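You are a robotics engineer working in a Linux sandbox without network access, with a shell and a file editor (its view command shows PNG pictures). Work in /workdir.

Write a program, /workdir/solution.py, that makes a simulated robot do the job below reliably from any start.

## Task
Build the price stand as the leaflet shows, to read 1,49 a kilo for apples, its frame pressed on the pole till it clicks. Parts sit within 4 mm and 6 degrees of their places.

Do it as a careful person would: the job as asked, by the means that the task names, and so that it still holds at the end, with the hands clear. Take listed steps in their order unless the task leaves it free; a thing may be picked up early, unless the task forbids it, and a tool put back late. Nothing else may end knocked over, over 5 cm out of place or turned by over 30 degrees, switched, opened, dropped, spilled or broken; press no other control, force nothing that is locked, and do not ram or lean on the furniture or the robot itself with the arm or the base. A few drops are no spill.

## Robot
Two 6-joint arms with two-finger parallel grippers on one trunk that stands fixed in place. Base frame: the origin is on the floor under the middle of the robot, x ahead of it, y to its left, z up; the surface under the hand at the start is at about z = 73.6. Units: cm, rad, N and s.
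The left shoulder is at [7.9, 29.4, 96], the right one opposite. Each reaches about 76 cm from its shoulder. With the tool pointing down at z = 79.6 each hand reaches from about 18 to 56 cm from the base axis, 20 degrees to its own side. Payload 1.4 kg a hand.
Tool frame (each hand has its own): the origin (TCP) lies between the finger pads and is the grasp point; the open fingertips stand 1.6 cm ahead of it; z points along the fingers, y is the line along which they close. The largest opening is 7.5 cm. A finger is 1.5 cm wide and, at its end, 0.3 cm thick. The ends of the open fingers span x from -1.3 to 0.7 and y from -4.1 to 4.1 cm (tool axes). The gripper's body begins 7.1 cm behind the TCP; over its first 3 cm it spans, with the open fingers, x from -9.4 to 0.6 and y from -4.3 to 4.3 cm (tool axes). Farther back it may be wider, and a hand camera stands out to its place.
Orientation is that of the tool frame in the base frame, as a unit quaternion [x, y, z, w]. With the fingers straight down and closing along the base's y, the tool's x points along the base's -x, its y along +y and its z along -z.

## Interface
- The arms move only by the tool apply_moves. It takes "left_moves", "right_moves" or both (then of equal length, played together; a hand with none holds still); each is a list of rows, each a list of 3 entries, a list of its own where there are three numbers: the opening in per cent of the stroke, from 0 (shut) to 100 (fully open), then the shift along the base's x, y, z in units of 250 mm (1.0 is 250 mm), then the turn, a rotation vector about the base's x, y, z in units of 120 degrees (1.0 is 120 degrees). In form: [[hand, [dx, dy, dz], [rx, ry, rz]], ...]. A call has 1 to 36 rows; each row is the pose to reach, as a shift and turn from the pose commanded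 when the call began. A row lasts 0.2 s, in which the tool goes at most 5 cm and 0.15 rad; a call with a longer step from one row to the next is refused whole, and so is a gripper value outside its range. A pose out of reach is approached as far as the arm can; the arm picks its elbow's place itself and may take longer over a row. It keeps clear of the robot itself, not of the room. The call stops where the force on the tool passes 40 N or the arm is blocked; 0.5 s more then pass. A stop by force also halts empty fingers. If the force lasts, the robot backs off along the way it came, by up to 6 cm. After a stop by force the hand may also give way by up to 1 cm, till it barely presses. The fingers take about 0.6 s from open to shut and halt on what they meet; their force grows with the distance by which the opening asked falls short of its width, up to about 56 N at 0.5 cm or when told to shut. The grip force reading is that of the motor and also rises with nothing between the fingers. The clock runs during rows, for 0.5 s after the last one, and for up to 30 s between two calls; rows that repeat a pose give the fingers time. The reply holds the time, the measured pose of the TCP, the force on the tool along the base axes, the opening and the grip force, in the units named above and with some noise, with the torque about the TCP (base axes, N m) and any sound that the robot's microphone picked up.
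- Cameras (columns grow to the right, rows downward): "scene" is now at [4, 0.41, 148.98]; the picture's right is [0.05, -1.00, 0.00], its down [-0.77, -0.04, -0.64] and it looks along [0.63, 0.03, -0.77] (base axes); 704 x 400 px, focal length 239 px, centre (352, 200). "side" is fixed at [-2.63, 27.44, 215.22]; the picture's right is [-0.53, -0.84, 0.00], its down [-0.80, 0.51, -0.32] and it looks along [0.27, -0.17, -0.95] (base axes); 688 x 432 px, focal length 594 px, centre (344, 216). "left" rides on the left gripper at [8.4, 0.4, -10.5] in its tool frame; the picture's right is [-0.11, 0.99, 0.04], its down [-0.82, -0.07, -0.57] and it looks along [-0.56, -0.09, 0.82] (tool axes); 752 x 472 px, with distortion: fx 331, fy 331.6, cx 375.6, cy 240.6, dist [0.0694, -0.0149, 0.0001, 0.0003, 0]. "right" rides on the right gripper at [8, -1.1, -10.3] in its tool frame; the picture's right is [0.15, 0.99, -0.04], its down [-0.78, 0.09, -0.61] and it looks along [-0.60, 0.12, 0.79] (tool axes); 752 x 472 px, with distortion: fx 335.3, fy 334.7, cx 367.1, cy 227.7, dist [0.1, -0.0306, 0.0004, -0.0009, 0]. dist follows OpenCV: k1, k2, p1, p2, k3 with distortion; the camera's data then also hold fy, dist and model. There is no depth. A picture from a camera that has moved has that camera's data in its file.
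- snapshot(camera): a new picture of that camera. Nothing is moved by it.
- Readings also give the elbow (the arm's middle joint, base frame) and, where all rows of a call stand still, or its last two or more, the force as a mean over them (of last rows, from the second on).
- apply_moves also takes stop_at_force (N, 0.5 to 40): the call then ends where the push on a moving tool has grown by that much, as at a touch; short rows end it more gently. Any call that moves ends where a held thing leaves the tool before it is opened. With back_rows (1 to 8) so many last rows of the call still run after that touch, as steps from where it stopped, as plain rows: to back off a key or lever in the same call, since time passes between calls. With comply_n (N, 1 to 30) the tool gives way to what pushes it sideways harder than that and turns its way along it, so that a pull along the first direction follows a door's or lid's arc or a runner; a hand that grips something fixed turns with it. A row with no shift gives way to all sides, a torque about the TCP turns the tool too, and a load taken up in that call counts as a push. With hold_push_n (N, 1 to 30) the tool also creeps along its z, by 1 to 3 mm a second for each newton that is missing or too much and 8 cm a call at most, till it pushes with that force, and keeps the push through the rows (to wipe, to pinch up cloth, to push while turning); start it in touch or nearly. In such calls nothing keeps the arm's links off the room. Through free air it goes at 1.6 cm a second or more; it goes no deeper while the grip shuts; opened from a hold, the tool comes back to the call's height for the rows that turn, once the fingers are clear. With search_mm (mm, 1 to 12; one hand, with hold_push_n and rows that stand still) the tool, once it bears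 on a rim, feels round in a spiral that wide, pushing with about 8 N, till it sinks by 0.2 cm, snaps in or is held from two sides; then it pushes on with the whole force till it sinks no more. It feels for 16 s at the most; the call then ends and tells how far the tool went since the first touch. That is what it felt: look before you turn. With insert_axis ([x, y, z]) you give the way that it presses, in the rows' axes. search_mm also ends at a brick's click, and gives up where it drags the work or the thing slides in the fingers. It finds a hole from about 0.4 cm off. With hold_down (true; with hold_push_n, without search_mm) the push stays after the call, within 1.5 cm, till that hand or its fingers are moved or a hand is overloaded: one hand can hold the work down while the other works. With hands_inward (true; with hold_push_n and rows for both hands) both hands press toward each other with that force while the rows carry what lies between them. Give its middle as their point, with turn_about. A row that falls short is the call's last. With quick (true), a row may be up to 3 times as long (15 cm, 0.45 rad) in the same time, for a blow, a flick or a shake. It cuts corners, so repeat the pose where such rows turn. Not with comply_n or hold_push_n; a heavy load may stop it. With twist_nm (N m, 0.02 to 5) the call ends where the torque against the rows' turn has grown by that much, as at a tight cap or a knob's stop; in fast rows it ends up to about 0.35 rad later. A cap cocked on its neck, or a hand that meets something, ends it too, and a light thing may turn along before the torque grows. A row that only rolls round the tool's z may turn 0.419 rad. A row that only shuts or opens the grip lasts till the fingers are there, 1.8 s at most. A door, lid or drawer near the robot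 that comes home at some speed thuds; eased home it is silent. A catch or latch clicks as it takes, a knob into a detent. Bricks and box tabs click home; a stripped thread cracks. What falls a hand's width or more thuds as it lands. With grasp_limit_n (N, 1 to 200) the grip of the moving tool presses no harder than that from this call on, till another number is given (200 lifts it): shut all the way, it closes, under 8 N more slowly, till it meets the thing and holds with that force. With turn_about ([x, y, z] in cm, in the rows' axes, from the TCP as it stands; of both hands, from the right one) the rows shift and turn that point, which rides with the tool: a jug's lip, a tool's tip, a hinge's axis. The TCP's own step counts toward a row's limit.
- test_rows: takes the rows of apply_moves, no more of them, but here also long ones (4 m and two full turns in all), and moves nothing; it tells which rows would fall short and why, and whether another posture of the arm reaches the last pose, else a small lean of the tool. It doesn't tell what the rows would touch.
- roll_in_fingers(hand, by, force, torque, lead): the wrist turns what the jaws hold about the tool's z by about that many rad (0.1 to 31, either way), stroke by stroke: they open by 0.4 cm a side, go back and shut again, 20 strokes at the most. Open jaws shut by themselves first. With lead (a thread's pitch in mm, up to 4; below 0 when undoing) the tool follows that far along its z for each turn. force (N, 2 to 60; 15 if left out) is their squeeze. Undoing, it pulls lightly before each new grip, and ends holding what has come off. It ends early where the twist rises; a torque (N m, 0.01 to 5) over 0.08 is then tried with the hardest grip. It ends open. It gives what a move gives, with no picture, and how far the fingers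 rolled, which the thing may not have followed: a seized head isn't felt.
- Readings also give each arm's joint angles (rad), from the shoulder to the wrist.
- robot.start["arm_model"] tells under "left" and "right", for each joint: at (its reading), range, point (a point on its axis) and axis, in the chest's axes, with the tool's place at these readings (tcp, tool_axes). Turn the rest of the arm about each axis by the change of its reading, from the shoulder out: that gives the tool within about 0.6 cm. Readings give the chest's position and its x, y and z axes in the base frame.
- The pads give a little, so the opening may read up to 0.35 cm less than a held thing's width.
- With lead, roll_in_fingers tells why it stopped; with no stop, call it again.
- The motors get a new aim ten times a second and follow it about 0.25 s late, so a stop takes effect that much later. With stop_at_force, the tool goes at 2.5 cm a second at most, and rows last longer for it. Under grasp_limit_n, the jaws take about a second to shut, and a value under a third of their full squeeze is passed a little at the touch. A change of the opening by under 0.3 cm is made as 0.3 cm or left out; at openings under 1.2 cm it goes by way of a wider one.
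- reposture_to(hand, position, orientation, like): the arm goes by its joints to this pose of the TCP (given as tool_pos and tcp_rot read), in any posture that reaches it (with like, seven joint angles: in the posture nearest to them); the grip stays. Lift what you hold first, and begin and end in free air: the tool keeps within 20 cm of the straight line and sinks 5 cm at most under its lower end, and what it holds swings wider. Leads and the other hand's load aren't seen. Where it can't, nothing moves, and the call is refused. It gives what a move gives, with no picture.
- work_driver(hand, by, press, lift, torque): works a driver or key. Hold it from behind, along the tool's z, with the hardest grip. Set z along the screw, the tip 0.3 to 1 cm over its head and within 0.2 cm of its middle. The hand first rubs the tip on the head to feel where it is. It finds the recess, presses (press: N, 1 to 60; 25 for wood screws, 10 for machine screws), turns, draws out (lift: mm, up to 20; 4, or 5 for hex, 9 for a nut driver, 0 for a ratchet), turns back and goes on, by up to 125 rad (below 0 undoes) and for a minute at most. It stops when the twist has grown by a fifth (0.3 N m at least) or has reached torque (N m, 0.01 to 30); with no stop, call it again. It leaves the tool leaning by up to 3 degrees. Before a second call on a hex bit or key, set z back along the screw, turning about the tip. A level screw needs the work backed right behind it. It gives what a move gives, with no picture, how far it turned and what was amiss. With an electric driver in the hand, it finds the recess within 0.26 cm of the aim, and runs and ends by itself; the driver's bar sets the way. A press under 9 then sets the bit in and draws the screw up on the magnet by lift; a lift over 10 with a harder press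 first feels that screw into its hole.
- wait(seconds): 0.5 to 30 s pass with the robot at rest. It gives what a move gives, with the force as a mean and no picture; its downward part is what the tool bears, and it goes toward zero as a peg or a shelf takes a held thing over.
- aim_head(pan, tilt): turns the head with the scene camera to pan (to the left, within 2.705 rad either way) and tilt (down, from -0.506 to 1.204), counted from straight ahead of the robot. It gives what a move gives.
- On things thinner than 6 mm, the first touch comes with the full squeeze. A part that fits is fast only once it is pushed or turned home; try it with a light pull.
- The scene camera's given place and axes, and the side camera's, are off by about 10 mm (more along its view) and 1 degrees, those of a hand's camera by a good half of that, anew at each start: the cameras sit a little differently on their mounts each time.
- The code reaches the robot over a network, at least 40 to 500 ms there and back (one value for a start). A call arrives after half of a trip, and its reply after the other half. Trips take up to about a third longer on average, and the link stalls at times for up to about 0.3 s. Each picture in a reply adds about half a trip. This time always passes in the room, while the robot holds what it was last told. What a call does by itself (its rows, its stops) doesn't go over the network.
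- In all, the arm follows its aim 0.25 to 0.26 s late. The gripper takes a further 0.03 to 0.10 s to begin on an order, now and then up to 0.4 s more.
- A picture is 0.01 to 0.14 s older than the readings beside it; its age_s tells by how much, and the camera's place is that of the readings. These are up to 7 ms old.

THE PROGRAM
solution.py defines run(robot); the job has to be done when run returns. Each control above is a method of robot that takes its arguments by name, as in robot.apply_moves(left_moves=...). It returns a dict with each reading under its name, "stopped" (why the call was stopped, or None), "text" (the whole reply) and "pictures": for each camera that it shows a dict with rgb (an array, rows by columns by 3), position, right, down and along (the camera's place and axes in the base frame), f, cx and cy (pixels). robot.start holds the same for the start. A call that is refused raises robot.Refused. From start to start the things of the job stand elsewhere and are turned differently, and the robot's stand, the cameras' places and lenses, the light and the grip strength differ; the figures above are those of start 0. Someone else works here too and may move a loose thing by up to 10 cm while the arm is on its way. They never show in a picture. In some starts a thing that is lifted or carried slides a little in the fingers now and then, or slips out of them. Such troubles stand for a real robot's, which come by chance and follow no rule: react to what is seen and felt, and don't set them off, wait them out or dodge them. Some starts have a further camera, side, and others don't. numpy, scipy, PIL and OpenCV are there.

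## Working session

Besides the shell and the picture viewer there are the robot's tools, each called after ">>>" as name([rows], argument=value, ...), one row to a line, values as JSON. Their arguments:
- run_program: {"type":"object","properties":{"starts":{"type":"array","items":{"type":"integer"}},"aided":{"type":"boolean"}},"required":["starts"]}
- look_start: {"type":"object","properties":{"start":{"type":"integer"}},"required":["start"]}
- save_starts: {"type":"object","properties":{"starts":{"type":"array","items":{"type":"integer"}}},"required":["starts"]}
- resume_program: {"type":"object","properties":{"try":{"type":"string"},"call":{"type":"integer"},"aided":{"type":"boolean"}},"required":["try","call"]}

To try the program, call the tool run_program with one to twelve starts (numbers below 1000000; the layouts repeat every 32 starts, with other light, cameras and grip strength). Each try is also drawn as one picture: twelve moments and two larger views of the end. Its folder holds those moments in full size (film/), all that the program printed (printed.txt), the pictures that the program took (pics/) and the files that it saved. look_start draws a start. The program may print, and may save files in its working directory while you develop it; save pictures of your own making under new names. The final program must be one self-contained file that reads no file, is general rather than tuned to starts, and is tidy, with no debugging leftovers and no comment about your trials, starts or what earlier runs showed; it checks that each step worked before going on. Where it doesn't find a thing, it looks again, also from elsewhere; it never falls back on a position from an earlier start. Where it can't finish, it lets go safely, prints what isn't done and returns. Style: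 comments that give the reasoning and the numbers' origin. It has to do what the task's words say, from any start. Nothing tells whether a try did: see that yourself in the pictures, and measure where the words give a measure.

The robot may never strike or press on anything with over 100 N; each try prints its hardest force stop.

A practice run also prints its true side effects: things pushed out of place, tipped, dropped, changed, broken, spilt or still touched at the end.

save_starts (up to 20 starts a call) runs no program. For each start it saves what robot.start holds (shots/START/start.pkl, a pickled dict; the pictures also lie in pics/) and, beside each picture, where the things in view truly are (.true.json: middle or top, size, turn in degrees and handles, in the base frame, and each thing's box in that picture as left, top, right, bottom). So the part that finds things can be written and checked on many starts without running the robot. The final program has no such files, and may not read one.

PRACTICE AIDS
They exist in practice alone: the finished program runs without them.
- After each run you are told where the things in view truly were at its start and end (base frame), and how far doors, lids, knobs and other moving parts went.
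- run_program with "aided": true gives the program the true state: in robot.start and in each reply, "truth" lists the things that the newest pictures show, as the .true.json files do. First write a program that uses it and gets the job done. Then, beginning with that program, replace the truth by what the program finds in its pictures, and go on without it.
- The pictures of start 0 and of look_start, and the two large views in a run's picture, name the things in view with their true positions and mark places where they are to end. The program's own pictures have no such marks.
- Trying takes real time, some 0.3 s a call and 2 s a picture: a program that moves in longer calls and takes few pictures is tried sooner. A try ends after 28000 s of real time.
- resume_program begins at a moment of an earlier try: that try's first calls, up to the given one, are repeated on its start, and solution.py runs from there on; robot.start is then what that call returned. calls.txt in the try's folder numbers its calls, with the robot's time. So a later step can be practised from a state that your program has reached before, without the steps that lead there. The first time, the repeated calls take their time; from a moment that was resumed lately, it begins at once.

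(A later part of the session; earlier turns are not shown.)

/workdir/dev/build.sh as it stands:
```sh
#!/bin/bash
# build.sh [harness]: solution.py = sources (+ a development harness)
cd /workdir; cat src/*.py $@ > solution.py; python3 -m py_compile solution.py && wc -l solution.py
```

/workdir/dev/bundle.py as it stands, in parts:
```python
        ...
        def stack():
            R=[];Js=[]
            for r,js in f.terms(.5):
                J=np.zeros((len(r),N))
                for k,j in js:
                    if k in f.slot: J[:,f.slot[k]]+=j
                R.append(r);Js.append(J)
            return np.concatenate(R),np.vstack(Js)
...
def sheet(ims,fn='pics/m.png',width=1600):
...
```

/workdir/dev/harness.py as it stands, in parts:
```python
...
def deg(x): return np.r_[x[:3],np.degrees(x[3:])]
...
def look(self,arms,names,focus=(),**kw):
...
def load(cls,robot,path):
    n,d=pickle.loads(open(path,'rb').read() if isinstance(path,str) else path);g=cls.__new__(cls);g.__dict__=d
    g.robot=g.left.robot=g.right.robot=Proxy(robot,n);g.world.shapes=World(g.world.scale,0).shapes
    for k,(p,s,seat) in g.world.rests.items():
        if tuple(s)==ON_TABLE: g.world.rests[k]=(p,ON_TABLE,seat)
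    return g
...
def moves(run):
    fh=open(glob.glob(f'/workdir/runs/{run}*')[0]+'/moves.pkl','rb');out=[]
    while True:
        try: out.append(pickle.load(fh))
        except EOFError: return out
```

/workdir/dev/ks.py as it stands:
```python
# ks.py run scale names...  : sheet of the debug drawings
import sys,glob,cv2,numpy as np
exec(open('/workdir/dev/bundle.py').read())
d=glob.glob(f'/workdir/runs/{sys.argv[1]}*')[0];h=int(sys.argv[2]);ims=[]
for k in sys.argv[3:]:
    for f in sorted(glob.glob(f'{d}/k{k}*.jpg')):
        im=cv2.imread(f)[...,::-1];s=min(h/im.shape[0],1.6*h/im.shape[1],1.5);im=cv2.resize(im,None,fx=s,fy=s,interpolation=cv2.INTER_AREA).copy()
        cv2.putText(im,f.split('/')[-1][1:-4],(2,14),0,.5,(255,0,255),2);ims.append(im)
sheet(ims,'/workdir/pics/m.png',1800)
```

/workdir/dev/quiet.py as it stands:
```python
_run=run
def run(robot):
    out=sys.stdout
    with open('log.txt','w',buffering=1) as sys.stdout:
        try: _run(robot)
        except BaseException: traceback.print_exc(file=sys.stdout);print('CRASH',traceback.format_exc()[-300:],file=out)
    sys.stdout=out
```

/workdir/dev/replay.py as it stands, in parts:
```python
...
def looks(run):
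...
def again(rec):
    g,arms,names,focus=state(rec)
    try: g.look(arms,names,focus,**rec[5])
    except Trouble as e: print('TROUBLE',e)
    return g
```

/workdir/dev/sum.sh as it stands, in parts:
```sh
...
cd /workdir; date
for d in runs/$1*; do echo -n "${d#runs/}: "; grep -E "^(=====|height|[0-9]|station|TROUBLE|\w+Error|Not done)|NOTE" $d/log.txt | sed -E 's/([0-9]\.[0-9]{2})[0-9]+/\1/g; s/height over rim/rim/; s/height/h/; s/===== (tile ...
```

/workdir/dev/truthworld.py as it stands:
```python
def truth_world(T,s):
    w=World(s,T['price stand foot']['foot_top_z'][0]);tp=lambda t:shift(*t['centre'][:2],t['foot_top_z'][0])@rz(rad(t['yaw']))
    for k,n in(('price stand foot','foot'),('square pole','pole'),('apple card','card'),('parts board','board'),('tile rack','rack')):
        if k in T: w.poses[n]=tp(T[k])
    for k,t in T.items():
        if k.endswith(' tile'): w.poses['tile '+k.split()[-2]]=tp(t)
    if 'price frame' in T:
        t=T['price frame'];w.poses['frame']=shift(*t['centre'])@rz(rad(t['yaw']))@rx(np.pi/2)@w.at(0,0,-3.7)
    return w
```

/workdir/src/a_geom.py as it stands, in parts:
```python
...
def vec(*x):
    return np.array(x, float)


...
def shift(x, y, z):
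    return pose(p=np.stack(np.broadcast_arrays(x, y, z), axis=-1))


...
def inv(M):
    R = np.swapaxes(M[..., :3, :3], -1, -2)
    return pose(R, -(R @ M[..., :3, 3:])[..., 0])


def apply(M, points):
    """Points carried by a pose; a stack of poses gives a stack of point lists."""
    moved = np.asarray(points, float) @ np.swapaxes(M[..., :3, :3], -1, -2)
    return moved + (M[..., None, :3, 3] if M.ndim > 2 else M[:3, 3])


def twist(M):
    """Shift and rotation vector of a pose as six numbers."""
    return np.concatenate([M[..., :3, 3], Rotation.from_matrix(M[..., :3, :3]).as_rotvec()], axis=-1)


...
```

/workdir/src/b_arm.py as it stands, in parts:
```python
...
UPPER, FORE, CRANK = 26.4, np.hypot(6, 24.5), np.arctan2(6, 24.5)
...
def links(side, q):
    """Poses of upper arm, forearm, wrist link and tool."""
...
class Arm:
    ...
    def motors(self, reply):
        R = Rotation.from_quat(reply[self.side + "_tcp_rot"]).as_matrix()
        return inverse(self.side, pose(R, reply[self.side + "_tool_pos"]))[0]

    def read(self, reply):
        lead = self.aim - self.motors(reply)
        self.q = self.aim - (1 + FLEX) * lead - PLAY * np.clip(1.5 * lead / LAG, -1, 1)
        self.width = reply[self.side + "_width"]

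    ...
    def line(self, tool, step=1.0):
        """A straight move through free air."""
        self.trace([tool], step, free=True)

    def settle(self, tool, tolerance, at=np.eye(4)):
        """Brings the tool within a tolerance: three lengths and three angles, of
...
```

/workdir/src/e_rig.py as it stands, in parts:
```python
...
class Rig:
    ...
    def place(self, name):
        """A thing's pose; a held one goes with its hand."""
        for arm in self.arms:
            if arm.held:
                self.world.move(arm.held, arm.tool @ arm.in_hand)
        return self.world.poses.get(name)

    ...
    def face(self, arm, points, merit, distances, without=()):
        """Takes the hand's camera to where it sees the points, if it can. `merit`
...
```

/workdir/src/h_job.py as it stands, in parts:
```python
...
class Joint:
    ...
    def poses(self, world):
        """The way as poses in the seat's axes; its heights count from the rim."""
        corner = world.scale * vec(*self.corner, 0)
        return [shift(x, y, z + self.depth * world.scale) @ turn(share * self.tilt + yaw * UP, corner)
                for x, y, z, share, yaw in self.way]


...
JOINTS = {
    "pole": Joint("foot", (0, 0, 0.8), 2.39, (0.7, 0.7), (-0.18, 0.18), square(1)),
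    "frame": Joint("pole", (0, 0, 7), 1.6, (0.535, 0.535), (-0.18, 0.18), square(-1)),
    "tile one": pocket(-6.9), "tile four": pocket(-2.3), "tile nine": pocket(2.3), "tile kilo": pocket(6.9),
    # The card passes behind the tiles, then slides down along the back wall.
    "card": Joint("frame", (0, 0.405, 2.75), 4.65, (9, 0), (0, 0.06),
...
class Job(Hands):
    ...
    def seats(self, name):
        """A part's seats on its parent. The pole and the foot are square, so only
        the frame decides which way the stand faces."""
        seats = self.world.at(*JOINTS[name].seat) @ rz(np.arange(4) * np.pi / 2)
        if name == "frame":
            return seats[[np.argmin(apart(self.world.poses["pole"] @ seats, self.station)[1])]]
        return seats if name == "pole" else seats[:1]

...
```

```bash
cd /workdir && sed -n '/===== frame/,$p' runs/031_start6/log.txt | cut -c1-250 | tail -60
```

```text
 look[57] r+l doubt[1.0, 1.0] 2.8s frame:0.84/0.79 dr[-0.29 -0.08 -0.04  0.51 -2.36  0.42] dl[-0.27  0.1   0.12  0.44 -0.44  1.63] d_frame[ 0.42 -0.05  0.12 -0.21 -1.67  0.41]
   mv[58] r trace 2.5 miss [ 0.   -0.01 -0.5 ] q [-3 13  0  6 -8 -3] F [-0.4, -0.8, 1.9]
 look[60] r+l doubt[0.43, 0.2] 2.4s frame:0.85/0.75 dr[-0.05  0.05  0.1   0.03 -0.24  0.  ] dl[-0.02 -0.02 -0.01  0.03 -0.03  0.08] d_frame[ 0.02  0.01  0.03 -0.02 -0.08  0.05]
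   mv[61] r settle 0.7 miss [ 0.08 -0.05  0.08] q [-2 -4  2 -4  1 -2] F [0.8, 1.8, 0.1]
   mv[62] r trace 3.5 miss [-0.36 -0.19  0.03] q [ 9 -3 -1 20  2  7] F [-2.3, -0.8, 3.5]
 look[64] r+l doubt[0.32, 0.2] 2.4s frame:0.84/0.74 dr[-0.02  0.02 -0.01 -0.06 -0.23 -0.16] dl[-0.01  0.01 -0.01 -0.    0.05  0.08] d_frame[ 0.02  0.   -0.    0.16 -0.09 -0.04]
   mv[65] r settle 0.4 miss [-0.31 -0.2  -0.03] q [  3  -6   1  18 -10  -3] F [-4.1, -3.1, 3.7]
   mv[66] r settle 0.4 miss [-0.18 -0.21 -0.1 ] q [ 6  4 -2 20  7 -1] F [-4.2, -1.8, 3.2]
   mv[67] r settle 0.3 miss [-0.1  -0.31 -0.1 ] q [-1 -2  2 15 -3 -2] F [-2.0, -1.2, 0.8]
   mv[68] r settle 0.3 miss [-0.12 -0.3  -0.1 ] q [ 0  2 -3 20  0  3] F [-1.7, -3.2, 0.8]
   mv[69] r settle 0.3 miss [-0.12 -0.3  -0.1 ] q [ 0 -2  2 14  0 -1] F [-1.8, -2.1, 1.4]
   mv[70] r grip 0.0 miss [0.18 0.3  0.12] q [ -1   1  -1 -18   2  -1] F [-0.6, -2.3, 2.4]
   mv[71] l grip 0.0 miss [ 0.07 -0.03  0.06] q [ 1 -1 -2 -2  1  1] F [0.5, 0.8, -1.4]
   mv[72] l trace 5.0 miss [ 0.34 -0.15 -0.27] q [ -1   6  -4 -17  -2   1] F [-3.2, -1.3, -0.8]
 look[73] r doubt[0.24] 1.5s frame:0.85 dr[ 0. -0. -0.  0.  0. -0.] d_frame[ 0.04  0.01 -0.06  0.17 -0.12  0.23]
   mv[74] l travel 46.6 miss [ 0.06 -0.07  0.18] q [-3 -8  3 -4 -1  0] F [2.3, 2.2, 2.5]
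   mv[75] r travel 12.8 miss [ 0.27 -0.16 -0.35] q [-8 11 -3  2 -3 -3] F [-4.0, -4.2, 0.6]
== checkpoint frame at call 75
 look[76] r doubt[1.0] 4.1s foot:0.95 pole:0.00 frame:0.75 dr[-0.17 -0.17 -0.01  0.84  0.75 -1.13] d_frame[-0.15  0.28 -0.26  1.11 -0.22  1.21] d_pole[ 0.07 -0.08  0.05  0.1  -0.63 -0.63]
   mv[77] r trace 2.4 miss [ 0.18  0.39 -0.05] q [  0  -5   8 -25  -5  -4] F [1.1, -0.5, 0.3]
 look[78] r doubt[0.32] 1.6s foot:0.93 pole:0.00 frame:0.74 dr[ 0.01 -0.01  0.03  0.07  0.21  0.01] d_frame[-0.    0.01 -0.06 -0.03 -0.09 -0.03] d_pole[-0.   -0.02  0.    0.    0.    0.01]
   mv[79] r settle 0.5 miss [ 0.16  0.04 -0.06] q [ 2  2 -2 -4 11  2] F [-0.8, -1.0, -0.6]
   mv[80] r settle 0.2 miss [ 0.1  -0.02 -0.02] q [-1 -3  5 -7  4  2] F [-0.4, 0.0, -0.1]
   mv[81] r settle 0.1 miss [ 0.05  0.04 -0.02] q [ 0  1 -1 -1  1 -1] F [1.3, -0.7, 0.5]
   mv[82] r settle 0.1 miss [0.03 0.03 0.01] q [ 0 -2  2 -3  1 -1] F [0.1, 0.8, -0.9]
   mv[84] r trace 2.6 miss [0.45 0.21 1.02] q [  1 -16 -14   4  23  11] F [-1.7, -0.5, 8.3]
 look[85] r doubt[0.62] 2.2s foot:0.91 pole:0.00 frame:0.78 dr[-0.11  0.06 -0.04 -0.59  0.14  0.29] d_frame[-0.09 -0.12  0.05 -0.59 -0.13 -0.21] d_pole[ 0.12  0.07 -0.    0.01 -0.    0.26]
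height over rim -0.021371815596249677
   mv[86] r trace 2.3 miss [-0.02 -0.35 -0.68] q [-3 14  6  5  0 -5] F [0.0, -0.5, 0.4]
 look[87] r doubt[0.3] 1.5s foot:0.89 pole:0.00 frame:0.79 dr[-0.03  0.01 -0.13  0.01  0.05 -0.02] d_frame[ 0.01  0.    0.15  0.08 -0.08  0.03] d_pole[ 0.05  0.04 -0.   -0.01 -0.   -0.11]
   mv[88] r trace 2.3 miss [ 0.01 -0.31 -0.12] q [-5 -4 12 -2 -1  1] F [-4.2, -3.2, -0.4]
 look[89] r doubt[0.64] 1.7s foot:0.93 pole:0.00 frame:0.78 dr[ 0.04 -0.13  0.19  0.37  0.18 -0.29] d_frame[ 0.02  0.14 -0.21  0.22 -0.16  0.29] d_pole[ 0.02 -0.09  0.    0.   -0.   -0.3 ]
   mv[90] r settle 0.4 miss [-0.01 -0.01 -0.37] q [-1  8  2 -3 -3 -1] F [-0.5, 0.7, 0.2]
   mv[91] r settle 0.3 miss [-0.08 -0.   -0.29] q [ 1  8 -1  1 -2 -1] F [-0.1, 0.4, -0.5]
   mv[92] r settle 0.2 miss [ 0.   -0.03 -0.24] q [-1  4  3 -3  0  0] F [0.9, 1.3, 0.5]
   mv[93] r settle 0.2 miss [-0.03 -0.05 -0.22] q [ 0  8 -4  5  0 -1] F [0.3, 0.3, 0.0]
   mv[94] r settle 0.3 miss [-0.03 -0.05 -0.28] q [0 7 1 0 0 0] F [-0.1, 0.8, 0.1]
   mv[96] r trace 2.5 miss [0.18 0.38 0.98] q [  7 -19  -9  -2  17   9] F [-2.3, -1.4, 8.5]
 look[97] r doubt[0.64] 1.6s foot:0.88 pole:0.00 frame:0.81 dr[-0.01  0.09 -0.1  -0.15 -0.07  0.3 ] d_frame[-0.   -0.09  0.1  -0.08  0.06 -0.33] d_pole[-0.01  0.1  -0.   -0.   -0.    0.36]
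height over rim -0.008132176896292309
   mv[98] r trace 2.3 miss [ 0.01 -0.2  -0.48] q [-3 10  3  2 -1 -3] F [0.3, 0.4, -0.2]
 look[99] r doubt[0.29] 1.4s foot:0.88 pole:0.00 frame:0.80 dr[-0.02  0.01 -0.13 -0.11  0.01  0.01] d_frame[-0.   -0.03  0.12 -0.13  0.    0.03] d_pole[-0.    0.07 -0.    0.01  0.   -0.05]
   mv[100] r trace 2.5 miss [-0.04 -0.06 -0.08] q [ 1  0  4 -1  2 -1] F [-3.1, -3.3, -0.2]
 look[101] r doubt[0.64] 1.6s foot:0.92 pole:0.00 frame:0.80 dr[ 0.08 -0.14  0.17  0.31  0.01 -0.28] d_frame[ 0.06  0.16 -0.18  0.27 -0.03  0.27] d_pole[-0.01 -0.12  0.01 -0.   -0.   -0.26]
   mv[102] r settle 0.3 miss [-0.01 -0.18 -0.22] q [-3  6  0  5 -2  2] F [0.1, 0.2, 0.5]
   mv[103] r settle 0.2 miss [0.   0.04 0.07] q [ 0  0 -3  2  0  2] F [-1.7, -1.4, 0.6]
   mv[105] r trace 2.7 miss [0.32 0.24 1.03] q [  2 -22  -5  -4  17   8] F [-2.0, -0.5, 8.3]
 look[106] r doubt[0.62] 1.9s foot:0.87 pole:0.00 frame:0.79 dr[-0.05  0.09 -0.05 -0.23  0.08  0.28] d_frame[-0.04 -0.1   0.05 -0.17 -0.07 -0.29] d_pole[ 0.04  0.1  -0.   -0.    0.01  0.33]
height over rim -0.0026385780262743186
   mv[107] r trace 2.3 miss [ 0.03 -0.21 -0.36] q [-4  6  5  0 -3  0] F [-0.4, -0.1, 0.2]
 look[108] r doubt[0.29] 1.7s foot:0.89 pole:0.00 frame:0.83 dr[-0.02  0.01 -0.14 -0.08  0.   -0.02] d_frame[ 0.   -0.02  0.14 -0.07 -0.    0.05] d_pole[ 0.    0.06 -0.    0.   -0.   -0.24]
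   mv[109] r trace 2.5 miss [ 0.05 -0.05 -0.09] q [-2  2  0  0 -1 -2] F [-4.2, -3.9, -0.2]
 look[110] r doubt[0.64] 1.8s foot:0.88 pole:0.00 frame:0.79 dr[ 0.09 -0.15  0.19  0.35  0.   -0.27] d_frame[ 0.06  0.18 -0.2   0.33 -0.    0.24] d_pole[-0.02 -0.12  0.01  0.   -0.   -0.23]
   mv[111] r settle 0.4 miss [ 0.07 -0.07 -0.2 ] q [-2  5  0  0  1  0] F [1.2, 1.2, -0.7]
   mv[112] r settle 0.2 miss [ 0.03 -0.03 -0.19] q [ 0  6 -2  1  3  2] F [0.2, 0.2, -0.5]
   mv[114] r trace 2.7 miss [0.18 0.31 1.04] q [  6 -23  -4  -4  17   7] F [-1.6, -2.1, 5.0]
 look[115] r doubt[0.63] 1.7s foot:0.89 pole:0.00 frame:0.81 dr[-0.02  0.06 -0.02 -0.46 -0.26  0.38] d_frame[-0.05 -0.1   0.02 -0.42  0.23 -0.34] d_pole[ 0.02  0.06 -0.    0.   -0.    0.39]
height over rim -0.019940920340484114
   mv[116] r trace 2.3 miss [ 0.03 -0.11 -0.08] q [-3  6 -7 10 -3 -2] F [0.0, -0.5, -0.3]
TROUBLE the frame doesn't go in
```

```bash
cd /workdir && python3 dev/ks.py 031_start6 430 064 073 076 078 085 089; ls runs/031_start6 | grep -v '^k' ; ls runs/031_start6/film
```

```text
calls.txt
film
film.png
log.txt
looks.pkl
moves.pkl
pics
printed.txt
solution.py
state_frame.pkl
state_pole.pkl
00_0s.png
01_19s.png
02_37s.png
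03_55s.png
04_71s.png
05_95s.png
06_110s.png
07_134s.png
08_160s.png
09_199s.png
10_222s.png
11_252s.png
```

View /workdir/pics/m.png

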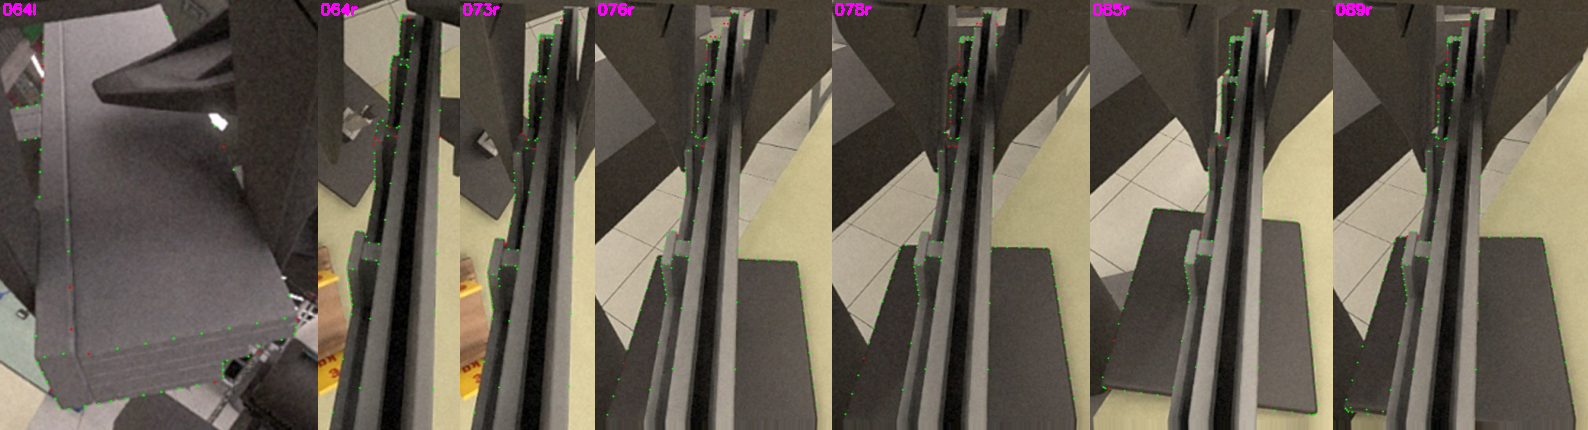

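```bash
cd /workdir && cat > /tmp/a.py <<'E'
exec(open('/workdir/dev/replay.py').read())
L=looks('031_start6')
for n in (76,78,85,87,89,97,99,101,106,115):
    g=again(L[n]);w=g.world
    seat=g.seats('frame')[0]
    print(n,'frame in seat',deg(twist(inv(w.poses['pole']@seat)@g.place('frame'))),'pole',deg(twist(inv(w.poses['foot']@w.rests['pole'][2])@w.poses['pole'])),'foot',w.poses['foot'][:3,3],'inhand',deg(twist(g.right.in_hand@g.right.grasp)))
E
python3 /tmp/a.py; tail -30 runs/031_start6/printed.txt; python3 - <<'E'
import cv2,numpy as np
ims=[cv2.imread(f'/workdir/runs/031_start6/film/{n}.png') for n in ('09_199s','10_222s','11_252s')]
print(ims[0].shape)
cv2.imwrite('/workdir/pics/m.png',np.hstack(ims[1:]))
E
```

```text
76 frame in seat [ 0.55  0.89  4.82 -9.71 10.77  1.43] pole [ 0. -0.  0. -0.  0.  0.] foot [27.21  6.85 73.1 ] inhand [ 0.13  0.02  0.38  0.17 -0.17 -0.51]
78 frame in seat [ 0.04  0.86  2.4  -9.38 11.07  0.37] pole [ 0. -0.  0. -0.  0.  0.] foot [27.19  6.84 73.1 ] inhand [ 0.11  0.02  0.41  0.08 -0.29 -0.48]
85 frame in seat [-0.2   0.52  1.67  1.32 -0.26 -1.13] pole [ 0. -0.  0. -0.  0.  0.] foot [27.31  6.76 73.1 ] inhand [ 0.11  0.01  0.41  0.13 -0.29 -0.46]
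87 frame in seat [ 0.16  0.19  3.46  0.34 -1.17 -0.89] pole [ 0. -0.  0. -0.  0.  0.] foot [27.37  6.73 73.1 ] inhand [ 0.12  0.01  0.39  0.19 -0.26 -0.48]
89 frame in seat [  0.67   0.47   2.14 -10.46  10.08   0.18] pole [ 0. -0.  0.  0. -0. -0.] foot [27.29  6.67 73.1 ] inhand [ 0.12  0.02  0.41 -0.01 -0.28 -0.52]
97 frame in seat [-0.28  0.32  1.69  1.77  0.32 -0.9 ] pole [ 0. -0.  0. -0.  0.  0.] foot [27.38  6.72 73.1 ] inhand [ 0.11  0.02  0.41  0.12 -0.27 -0.49]
99 frame in seat [-0.06  0.08  3.64  0.94 -0.13 -0.81] pole [ 0. -0.  0. -0.  0.  0.] foot [27.44  6.75 73.1 ] inhand [ 0.11  0.02  0.42  0.09 -0.28 -0.51]
101 frame in seat [  0.5    0.59   2.2  -10.1   10.13   0.61] pole [ 0. -0.  0.  0. -0. -0.] foot [27.33  6.71 73.1 ] inhand [ 0.11  0.02  0.41  0.01 -0.26 -0.54]
106 frame in seat [-0.19  0.39  1.69  1.74  0.22 -1.01] pole [ 0. -0.  0. -0.  0.  0.] foot [27.45  6.71 73.1 ] inhand [ 0.11  0.02  0.42  0.11 -0.27 -0.51]
115 frame in seat [-0.31  0.34  1.67  1.5   0.54 -0.86] pole [-0. -0.  0.  0.  0.  0.] foot [27.46  6.71 73.1 ] inhand [ 0.11  0.02  0.42  0.16 -0.23 -0.51]
(400, 640, 3)
```

View /workdir/pics/m.png

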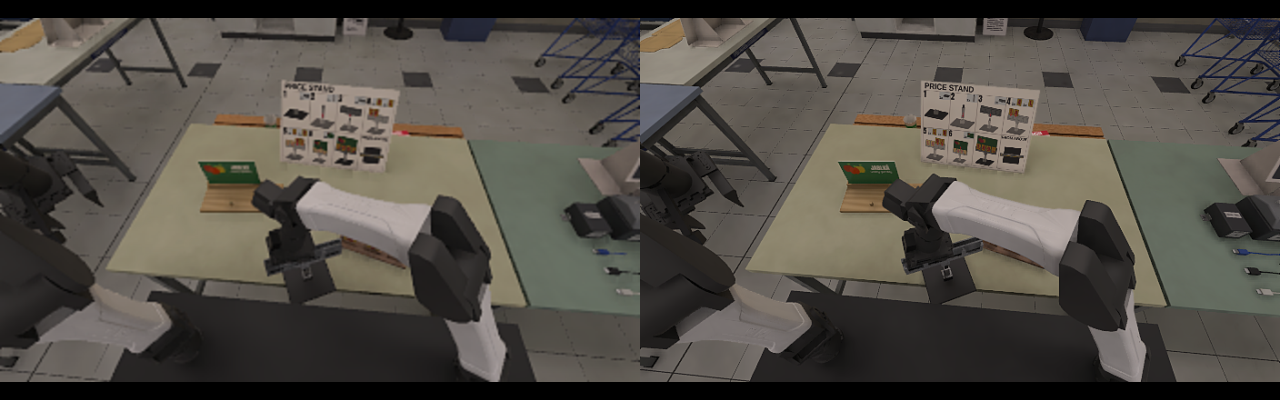

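```bash
cd /workdir && grep -l "search_mm\|hold_push" runs/*/solution.py runs/*/calls.txt | head; for r in 022 023 024 025 026 027 028 029 030; do for d in runs/$r*; do echo -n "$d: "; cat $d/log.txt $d/printed.txt 2>/dev/null | grep -E "^(=====|height over)" | sed -E 's/([0-9]\.[0-9]{2})[0-9]+/\1/g; s/height over rim//; s/===== (tile )?/|/' | tr '\n' ' '; echo; done; done; head -5 runs/031_start6/calls.txt | cut -c1-200
```

```text
runs/022_start0: 
runs/023_start0: |pole  0.10  -1.10 |frame 
runs/024_start0: |pole  -0.74 |frame  0.01  -1.40 |one  0.08  0.09  0.07  0.09 
runs/024_start2: |pole  -0.90 |frame 
runs/025_start2: 
runs/025_start35: 
runs/026_start0: |pole  -1.18 |frame  -1.05 |one  -1.35 |four  -1.52 |nine  0.04  0.12  0.56  0.31 
runs/026_start2: |pole  -1.25 |frame  -1.26 |one  -1.27 |four  -1.34 |nine  -1.20 |kilo 
runs/027_start2: |nine 
runs/028_start2: |nine  -0.67  -0.79 |kilo  -1.60 
runs/029_start5: 
runs/030_start0: 
1 4.8 s apply_moves
2 10.1 s apply_moves
3 11.3 s aim_head
4 11.6 s snapshot
5 19.4 s apply_moves
```

```bash
cd /workdir && cat > dev/x_7.py <<'E'
def run(robot):
    g=load(Job,robot,'/workdir/runs/031_start6/state_frame.pkl');w=g.world;arm=g.right;name='frame';joint=JOINTS[name]
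    seat=g.seats(name)[0];marks=['foot','pole','frame']
    tool=lambda M:w.poses['pole']@seat@M@inv(arm.in_hand)
    rel=lambda:print('REL',deg(twist(inv(w.poses['pole']@seat)@g.place('frame'))),'pole',deg(twist(inv(w.poses['foot']@w.rests['pole'][2])@w.poses['pole'])))
    g.look([arm],marks,[name]);rel()
    arm.line(tool(shift(0,0,2.2)),.5);g.look([arm],marks,[name]);rel()
    arm.settle(tool(shift(0,0,2.2)),vec(0.1, 0.1, 0.3, 0.02, 0.02, 0.015),arm.in_hand);g.look([arm],marks,[name]);rel()
    P=w.poses['pole']
    print(g.face(g.left,apply(P,[[0,0,z] for z in (3,7,9,10)]),lambda u:-3*u[2],(20,24,28),without=marks))
    g.look([arm,g.left],marks,[name,'pole']);rel()
    r=g.robot.apply_moves(right_moves=[[0,[0,0,0],[0,0,0]]]*3,hold_push_n=15,search_mm=6,insert_axis=[0,0,-1]);print(r['text'])
    arm.read(r);arm.q=arm.motors(r)
    g.look([arm,g.left],marks,[name,'pole']);rel()
E
dev/build.sh dev/harness.py dev/x_7.py dev/quiet.py
```

```text
1549 solution.py
```

>>> resume_program(try="031_start6", call=75)

```text
start 6: the program ran to its end; ended at 187 s after 15 calls; force stops 0; side effects: price frame is still touched; picture: runs/032_start6/film.png
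truly, at the start (base frame, cm): price stand foot middle [57.3, 9.1, 74.8], turned 59.0 degrees; square pole middle [53.9, 24.1, 78.7], turned -1.0 degrees; figure one tile middle [34.9, -20.4, 77.2], turned -106.0 degrees; figure four tile middle [42.7, -22.6, 77.2], turned -106.0 degrees; figure nine tile middle [38.7, -5.7, 77.2], turned -106.0 degrees; kilo tile middle [47.2, -8.0, 77.2], turned -106.0 degrees; apple card middle [58.3, 37.1, 80.7], turned -85.0 degrees; price frame middle [42.3, 10.8, 74.2], turned -68.0 degrees; figure seven tile middle [36.7, -13.0, 77.2], turned -106.0 degrees; figure six tile middle [45.1, -15.4, 77.2], turned -106.0 degrees; tile rack middle [40.9, -14.2, 74.6], turned -106.0 degrees; parts board middle [53.8, 33.5, 74.9], turned -85.0 degrees
truly, at the end (base frame, cm): price stand foot middle [26.9, 6.7, 74.8], turned 24.0 degrees; square pole middle [26.9, 6.7, 78.5], turned -66.0 degrees; figure one tile middle [34.9, -20.4, 77.2], turned -106.0 degrees; figure four tile middle [42.7, -22.6, 77.2], turned -106.0 degrees; figure nine tile middle [38.7, -5.7, 77.2], turned -106.0 degrees; kilo tile middle [47.2, -8.0, 77.2], turned -106.0 degrees; apple card middle [58.3, 37.1, 80.7], turned -85.0 degrees; price frame middle [26.8, 6.7, 85.3], turned -66.0 degrees; figure seven tile middle [36.7, -13.0, 77.2], turned -106.0 degrees; tile rack middle [40.9, -14.2, 74.6], turned -106.0 degrees; parts board middle [53.8, 33.5, 74.9], turned -85.0 degrees; figure six tile middle [45.1, -15.4, 77.2], turned -106.0 degrees
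```

```bash
cd /workdir && cut -c1-400 runs/032_start6/log.txt; python3 dev/ks.py 032_start6 500 08 09
```

```text
 look[76] r doubt[1.0] 2.0s foot:0.95 pole:0.00 frame:0.77 dr[-0.17 -0.16 -0.02  0.87  0.75 -1.13] d_frame[-0.14  0.28 -0.25  1.15 -0.24  1.18]
REL [ 0.56  0.89  4.83 -9.66 10.74  1.38] pole [ 0. -0.  0. -0.  0.  0.]
   mv[77] r trace 3.5 miss [ 0.16  0.04 -1.27] q [ -1  28   6 -19   5  -4] F [2.6, 3.0, 0.3]
 look[78] r doubt[0.7] 1.6s foot:0.90 pole:0.00 frame:0.80 dr[-0.16  0.05 -0.1  -0.17  0.39  0.32] d_frame[-0.14 -0.08  0.09 -0.28 -0.21 -0.3 ]
REL [-0.18 -0.02  1.01 -0.77 -0.92 -0.44] pole [ 0. -0.  0. -0.  0.  0.]
   mv[79] r settle 1.2 miss [-0.02 -0.02 -0.73] q [ 1 19 -2 -2  3 -1] F [2.9, 4.4, -0.2]
   mv[80] r settle 0.6 miss [-0.08 -0.11 -0.61] q [ 0 15  1  0  0  1] F [2.0, 2.5, -0.7]
   mv[81] r settle 0.7 miss [-0.03 -0.03 -0.3 ] q [ 0  6  2 -2 -1  0] F [1.1, 2.5, 0.6]
   mv[82] r settle 0.3 miss [0.02 0.01 0.31] q [ 0 -9  3 -1  2 -1] F [3.3, 4.2, -0.4]
   mv[83] r settle 0.3 miss [-0.01  0.07  0.22] q [ 2 -4 -2  1  2  0] F [0.4, -1.3, -0.3]
 look[84] r doubt[0.29] 1.4s foot:0.90 pole:0.00 frame:0.79 dr[ 0.02  0.    0.09 -0.12  0.06  0.04] d_frame[ 0.01 -0.02 -0.09 -0.15 -0.06  0.02]
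REL [-0.06  0.01  2.24  0.75 -0.44 -0.15] pole [-0. -0.  0.  0.  0.  0.]
   mv[85] l travel 40.2 miss [ 0.03 -0.01  0.07] q [ 2 -1  1  1  5 -1] F [1.2, 0.8, 0.8]
True
 look[87] r+l doubt[0.2, 1.0] 3.7s foot:0.90/0.76 pole:0.00/0.61 frame:0.80/0.69 dr[ 0.01  0.01  0.01  0.03 -0.02  0.05] dl[ 0.22  0.11 -0.31 -2.9  -0.14  1.91] d_frame[ 0.06  0.03  0.03  0.29 -0.15 -0.06] d_pole[ 0.02 -0.01  0.    0.35  0.27  0.09]
REL [-0.07  0.11  2.27  0.69 -0.87 -0.29] pole [0.   0.   0.01 0.38 0.26 0.13]
   [88] apply_moves: NOTE ['the right tool went since the first touch: [-0.02, -0.05, -0.11]', 'heard: snap', 'stopped in row 3 (right hand): it sank and bears again, or is held from two sides; the commanded pose is now the measured one']
t: 186.2
left_tool_pos: [31.73, 17.42, 85.71]
left_tcp_rot: [0.524, 0.673, -0.518, 0.06]
left_ft_force: [0.2, -0.2, 0.3]
left_mean force: [0.46, 0.18, 0.88]
left_moment: [0.02, -0.02, 0.02]
left_width: 7.46
left_grasp_force: 0.1
left_joint angles: [0.079, 0.723, 0.0, 1.686, 1.452, 0.651, -1.611]
left_elbow: [25.41, 28.48, 115.78]
right_tool_pos: [27.36, 6.13, 87.24]
right_tcp_rot: [0.833, -0.549, -0.061, -0.033]
right_ft_force: [-0.6, 0.0, 6.3]
right_mean force: [-0.25, -0.13, 7.11]
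right_moment: [0.06, 0.06, 0.0]
right_width: 2.05
right_grasp_force: 55.9
right_joint angles: [1.072, 0.658, 0.0, 1.361, 1.047, 1.456, -0.899]
right_elbow: [14.7, -14.11, 116.9]
right joints allow a turn about the tool's z of: [3.142, -1.047]
the right tool went since the first touch: [-0.02, -0.05, -0.11]
chest position: [-0.02, -0.02, 95.98]
chest axes: [[1.0, 0.0, 0.0001], [0.0, 1.0, 0.0], [-0.0001, 0.0, 1.0]]
head pan, tilt: [0.098, 0.949]
heard: snap
stopped in row 3 (right hand): it sank and bears again, or is held from two sides; the commanded pose is now the measured one
 look[90] r+l doubt[0.31, 0.2] 3.2s foot:0.89/0.76 pole:0.00/0.64 frame:0.82/0.66 dr[-0.06  0.05 -0.06 -0.13 -0.03 -0.14] dl[-0.01  0.03  0.01 -0.01 -0.03  0.01] d_frame[-0.07 -0.06  0.06 -0.17  0.09  0.12] d_pole[-0.01  0.04 -0.01 -0.24 -0.23  0.04]
REL [-0.01 -0.02  0.02  0.65 -0.25 -0.86] pole [ 0.    0.   -0.    0.11  0.03  0.26]
```

View /workdir/pics/m.png

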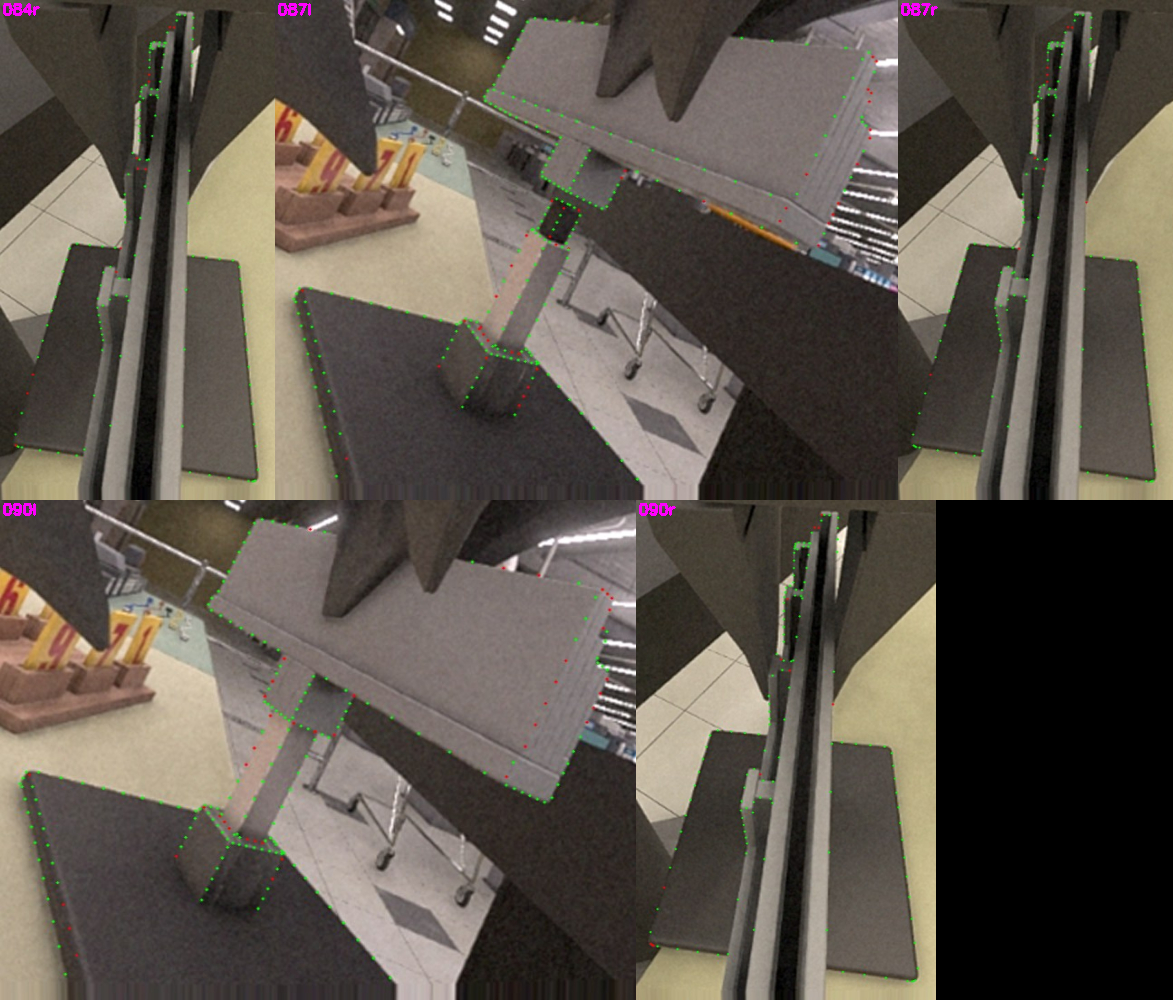

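```bash
cd /workdir && cat > /tmp/a.py <<'E'
exec(open('/workdir/dev/replay.py').read())
def grav(side,q):
    def V(q):
        u,f,w,t=links(side,q)
        return np.stack([apply(u,[[0,0,UPPER]])[...,0,2],apply(f,[[-6,0,24.5]])[...,0,2],apply(t,[[-4.4,0,-12]])[...,0,2]],-1)
    return (V(q+1e-4*np.eye(6))-V(q))/1e-4
cols=[(255,0,0),(0,160,0),(0,0,255),(200,120,0)]
rows=[]
for run in ('031_start0','031_start4','031_start6','026_start2'):
  for side in ('right',):
    ims=[]
    for j in (1,2,3,4):
        im=np.full((260,440,3),255,np.uint8);cv2.line(im,(0,130),(440,130),(200,200,200));cv2.line(im,(220,0),(220,260),(200,200,200))
        for n,s,q0,path,q,aim,lag,held in moves(run):
            if s!=side or held=='foot' or len(path)<3: continue
            d=path[-1,j]-path[max(-len(path),-4),j]
            if abs(d)<.012: continue
            t=grav(side,q)[j]@[.3,.3,.4]
            cv2.circle(im,(int(220+t*(5 if j==1 else 8 if j==2 else 40)),int(130-(aim-q)[j]*1600)),2 if abs(path[-1,j]-q0[j])<.15 else 3,cols[int(d>0)],-1 if abs(path[-1,j]-q0[j])<.15 else 1)
        cv2.putText(im,f'{run} j{j}',(2,14),0,.45,(0,0,0));ims.append(im)
    rows+=ims
sheet(rows,width=1780)
E
python3 /tmp/a.py
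```

```text
(no output)
```

View /workdir/pics/m.png

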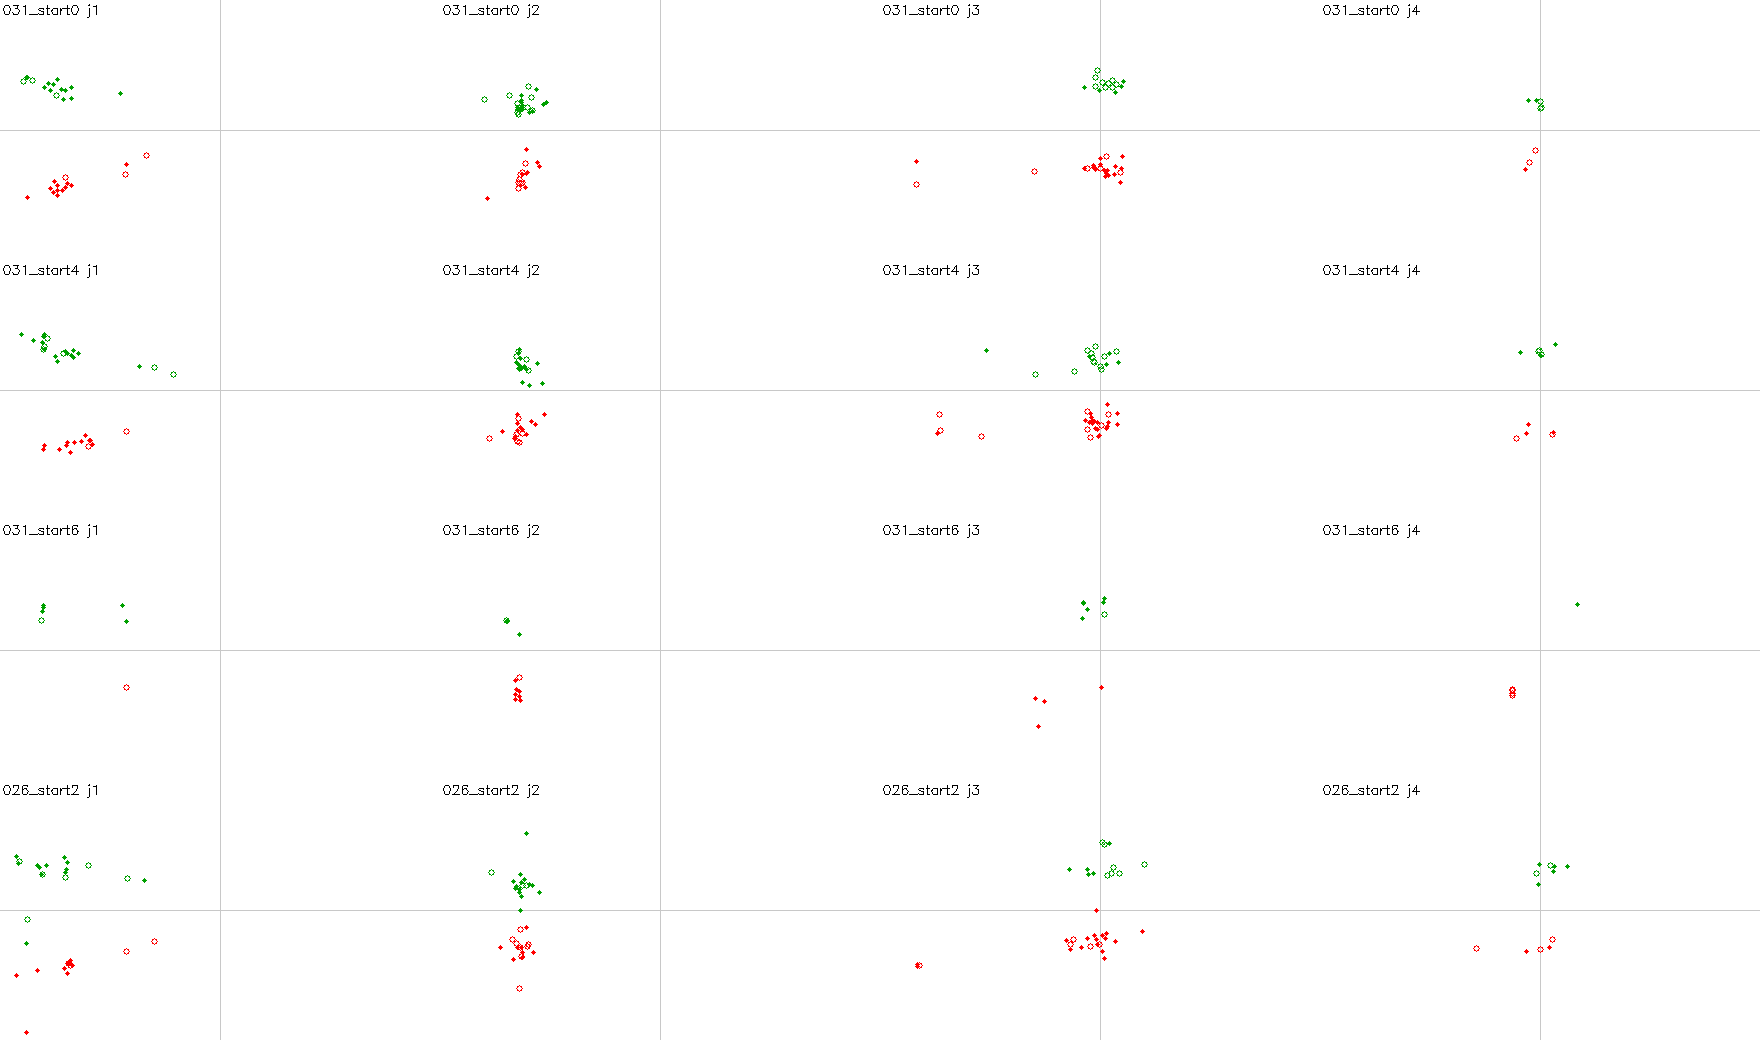

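```bash
cd /workdir && cat > /tmp/a.py <<'E'
exec(open('/workdir/dev/replay.py').read())
np.set_printoptions(precision=0)
for n,s,q0,path,q,aim,lag,held in [m for m in moves('031_start6') if 53<m[0]<76 and m[1]=='right']+moves('032_start6')[:6]:
    for j in (1,3):
        print(n,f'j{j} q0 {q0[j]:.3f} path',1000*(path[-5:,j]-q0[j]),f'end {1000*(q[j]-q0[j]):.0f} lead {1000*(aim-q)[j]:.0f} lag',1000*lag[:,j],end=' | ')
    print()
E
python3 /tmp/a.py
```

```text
55 j1 q0 -0.006 path [-62. -65. -67. -68. -69.] end -74 lead -20 lag [-27.  31.] | 55 j3 q0 1.197 path [-106. -116. -123. -128. -130.] end -120 lead -30 lag [-22.  24.] | 
58 j1 q0 -0.080 path [18. 37. 57.] end 70 lead 18 lag [-24.  31.] | 58 j3 q0 1.077 path [-25. -49. -75.] end -68 lead -32 lag [-26.  24.] | 
61 j1 q0 -0.010 path [-21.] end -24 lead -20 lag [-24.  24.] | 61 j3 q0 1.009 path [-6.] end -10 lead -26 lag [-29.  24.] | 
62 j1 q0 -0.034 path [16. 24. 33. 42. 52.] end 49 lead 28 lag [-22.  24.] | 62 j3 q0 0.998 path [ -46.  -69.  -92. -114. -137.] end -116 lead -48 lag [-27.  24.] | 
65 j1 q0 0.015 path [7.] end 0 lead 32 lag [-22.  26.] | 65 j3 q0 0.882 path [-20.] end -2 lead -53 lag [-35.  24.] | 
66 j1 q0 0.015 path [0.] end 4 lead 10 lag [-22.  29.] | 66 j3 q0 0.880 path [-19.] end 1 lead -62 lag [-42.  24.] | 
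67 j1 q0 0.020 path [0.] end -2 lead 12 lag [-22.  29.] | 67 j3 q0 0.881 path [-18.] end -3 lead -63 lag [-48.  24.] | 
68 j1 q0 0.018 path [0.] end 2 lead 10 lag [-22.  29.] | 68 j3 q0 0.878 path [-17.] end 3 lead -68 lag [-48.  24.] | 
69 j1 q0 0.020 path [0.] end -2 lead 11 lag [-22.  29.] | 69 j3 q0 0.881 path [-17.] end -3 lead -62 lag [-48.  24.] | 
70 j1 q0 0.018 path [0.] end 1 lead 10 lag [-22.  29.] | 70 j3 q0 0.878 path [0.] end -18 lead -9 lag [-48.  24.] | 
75 j1 q0 0.019 path [569. 635. 684. 715. 726.] end 736 lead 19 lag [-22.  29.] | 75 j3 q0 0.860 path [415. 463. 499. 521. 529.] end 531 lead 22 lag [-48.  24.] | 
77 j1 q0 0.756 path [-77. -82. -87. -90. -94.] end -66 lead -49 lag [-22.  24.] | 77 j3 q0 1.391 path [-175. -191. -206. -220. -234.] end -253 lead -29 lag [-48.  23.] | 
79 j1 q0 0.690 path [-41.] end -21 lead -49 lag [-29.  24.] | 79 j3 q0 1.138 path [0.] end -2 lead -19 lag [-40.  23.] | 
80 j1 q0 0.668 path [-15.] end -1 lead -51 lag [-37.  24.] | 80 j3 q0 1.136 path [0.] end -0 lead -19 lag [-40.  23.] | 
81 j1 q0 0.668 path [-16.] end -10 lead -51 lag [-44.  24.] | 81 j3 q0 1.136 path [0.] end -2 lead -17 lag [-40.  23.] | 
82 j1 q0 0.658 path [-7.] end -16 lead -38 lag [-47.  24.] | 82 j3 q0 1.134 path [0.] end -1 lead -16 lag [-40.  23.] | 
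83 j1 q0 0.642 path [7.] end 3 lead 28 lag [-43.  24.] | 83 j3 q0 1.133 path [0.] end 1 lead -17 lag [-40.  23.] | 
```

```bash
cd /workdir && cat > /tmp/a.py <<'E'
exec(open('/workdir/dev/replay.py').read())
from scipy.optimize import least_squares
np.set_printoptions(precision=1)
R=[(run,m) for run in ('031_start0','031_start3','031_start4','031_start6','026_start0','024_start0') for m in moves(run)]
for j in range(6):
  for sg in (-1,1):
    X=[];Y=[];G=[]
    for run,(n,s,q0,path,q,aim,lag,held) in R:
        if held=='foot' or len(path)<3: continue
        d=path[-1,j]-path[max(-len(path),-4),j]
        if d*sg<.012 or (held and abs(path[-1,j]-q0[j])<.15): continue
        b,c,d=q[1:4]
        X.append([1,np.sin(b),np.sin(b+c-CRANK),np.sin(b+c+d)]);Y.append(1000*(aim-q)[j]);G.append(run+s)
    X,Y,G=map(np.array,(X,Y,G))
    r=least_squares(lambda p:X@p-Y,np.zeros(4),loss='soft_l1',f_scale=2)
    print(j,sg,len(Y),'mean %.1f sd %.1f'%(np.median(Y),1.48*np.median(abs(Y-np.median(Y)))),r.x,'sd %.1f'%(1.48*np.median(abs(r.fun))),np.array([np.median(r.fun[G==k]) for k in sorted(set(G))]))
E
python3 /tmp/a.py
```

```text
0 -1 59 mean -9.4 sd 2.2 [-19.5   1.4  10.3   0.9] sd 2.4 [-0.9 -4.1  1.9 -0.1  1.6 -1.4  2.5  1.6 -0.3  1.2 -2.3 -0.3]
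0 1 67 mean 10.0 sd 3.2 [10.6 -1.  -0.2 -0.4] sd 3.5 [-2.4  5.4 -1.4 -0.2 -4.6  0.4 -3.  -5.2  0.5  3.5  1.4 -1.6]
1 -1 59 mean -28.3 sd 7.5 [-38.3 -13.   11.7   4.6] sd 4.5 [-2.5 -5.5  1.5 -1.  -1.4 -2.8  4.5  0.2  1.9  0.1  0.8 -1.6]
1 1 117 mean 24.5 sd 6.6 [-7.  21.2 20.8  9.6] sd 3.2 [-0.2  1.1  4.6 -2.2  1.  -1.6 -1.9  0.7  0.7  0.7  0.5 -1.1]
2 -1 86 mean -25.7 sd 6.9 [ 25.3  -3.8 -50.7  -7.7] sd 6.1 [ -1.9  -0.1   1.2   2.6  -2.2   5.2   0.6   2.8  -2.2   0.3  -1.4 -10.2]
2 1 82 mean 16.7 sd 6.1 [10.5 -4.   8.8 -1.3] sd 5.4 [-2.3 -2.   2.7  2.  -1.8  0.6 -3.8  2.2 -1.4  2.2 -3.7  0.7]
3 -1 107 mean -25.0 sd 6.7 [-12.6  -0.4 -12.4  -5. ] sd 6.3 [ 2.4  0.3  0.9 -0.   5.3 -0.3 -8.1 -8.3  2.3 -2.7  0.8  5.9]
3 1 77 mean 24.8 sd 5.4 [32.5 -4.  -5.5 -6.6] sd 5.5 [  1.    0.6 -11.4  -1.3  -0.3  -4.2  -0.8  26.4   0.1   4.9   3.    2. ]
4 -1 41 mean -20.3 sd 3.3 [  1.1  -7.4 -18.6  -2.6] sd 2.5 [-1.9 -0.2 -1.5 -1.  -0.7 -2.7 -2.9 -5.9 -1.   9.4  0.6  3.9]
4 1 42 mean 20.7 sd 4.9 [ 38.5  -9.2 -14.   -6.9] sd 4.6 [ 3.6  7.4 -4.8  1.1  0.7  0.7 -2.4  2.3  0.6 -2.6 -1.5 -6.1]
5 -1 50 mean -16.0 sd 3.7 [-16.1  -2.3   1.2  -1.9] sd 3.8 [-1.2 -1.5 -0.  -1.7 -2.4 -4.3  0.3  3.   0.8  0.7  3.4]
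5 1 70 mean 16.2 sd 3.8 [ 2.2  8.2 10.4  8.5] sd 3.1 [-0.3  5.  -0.4 -0.7  0.3  0.2 -2.6 -3.8 -1.4  1.2 -0.6 -0.2]
```

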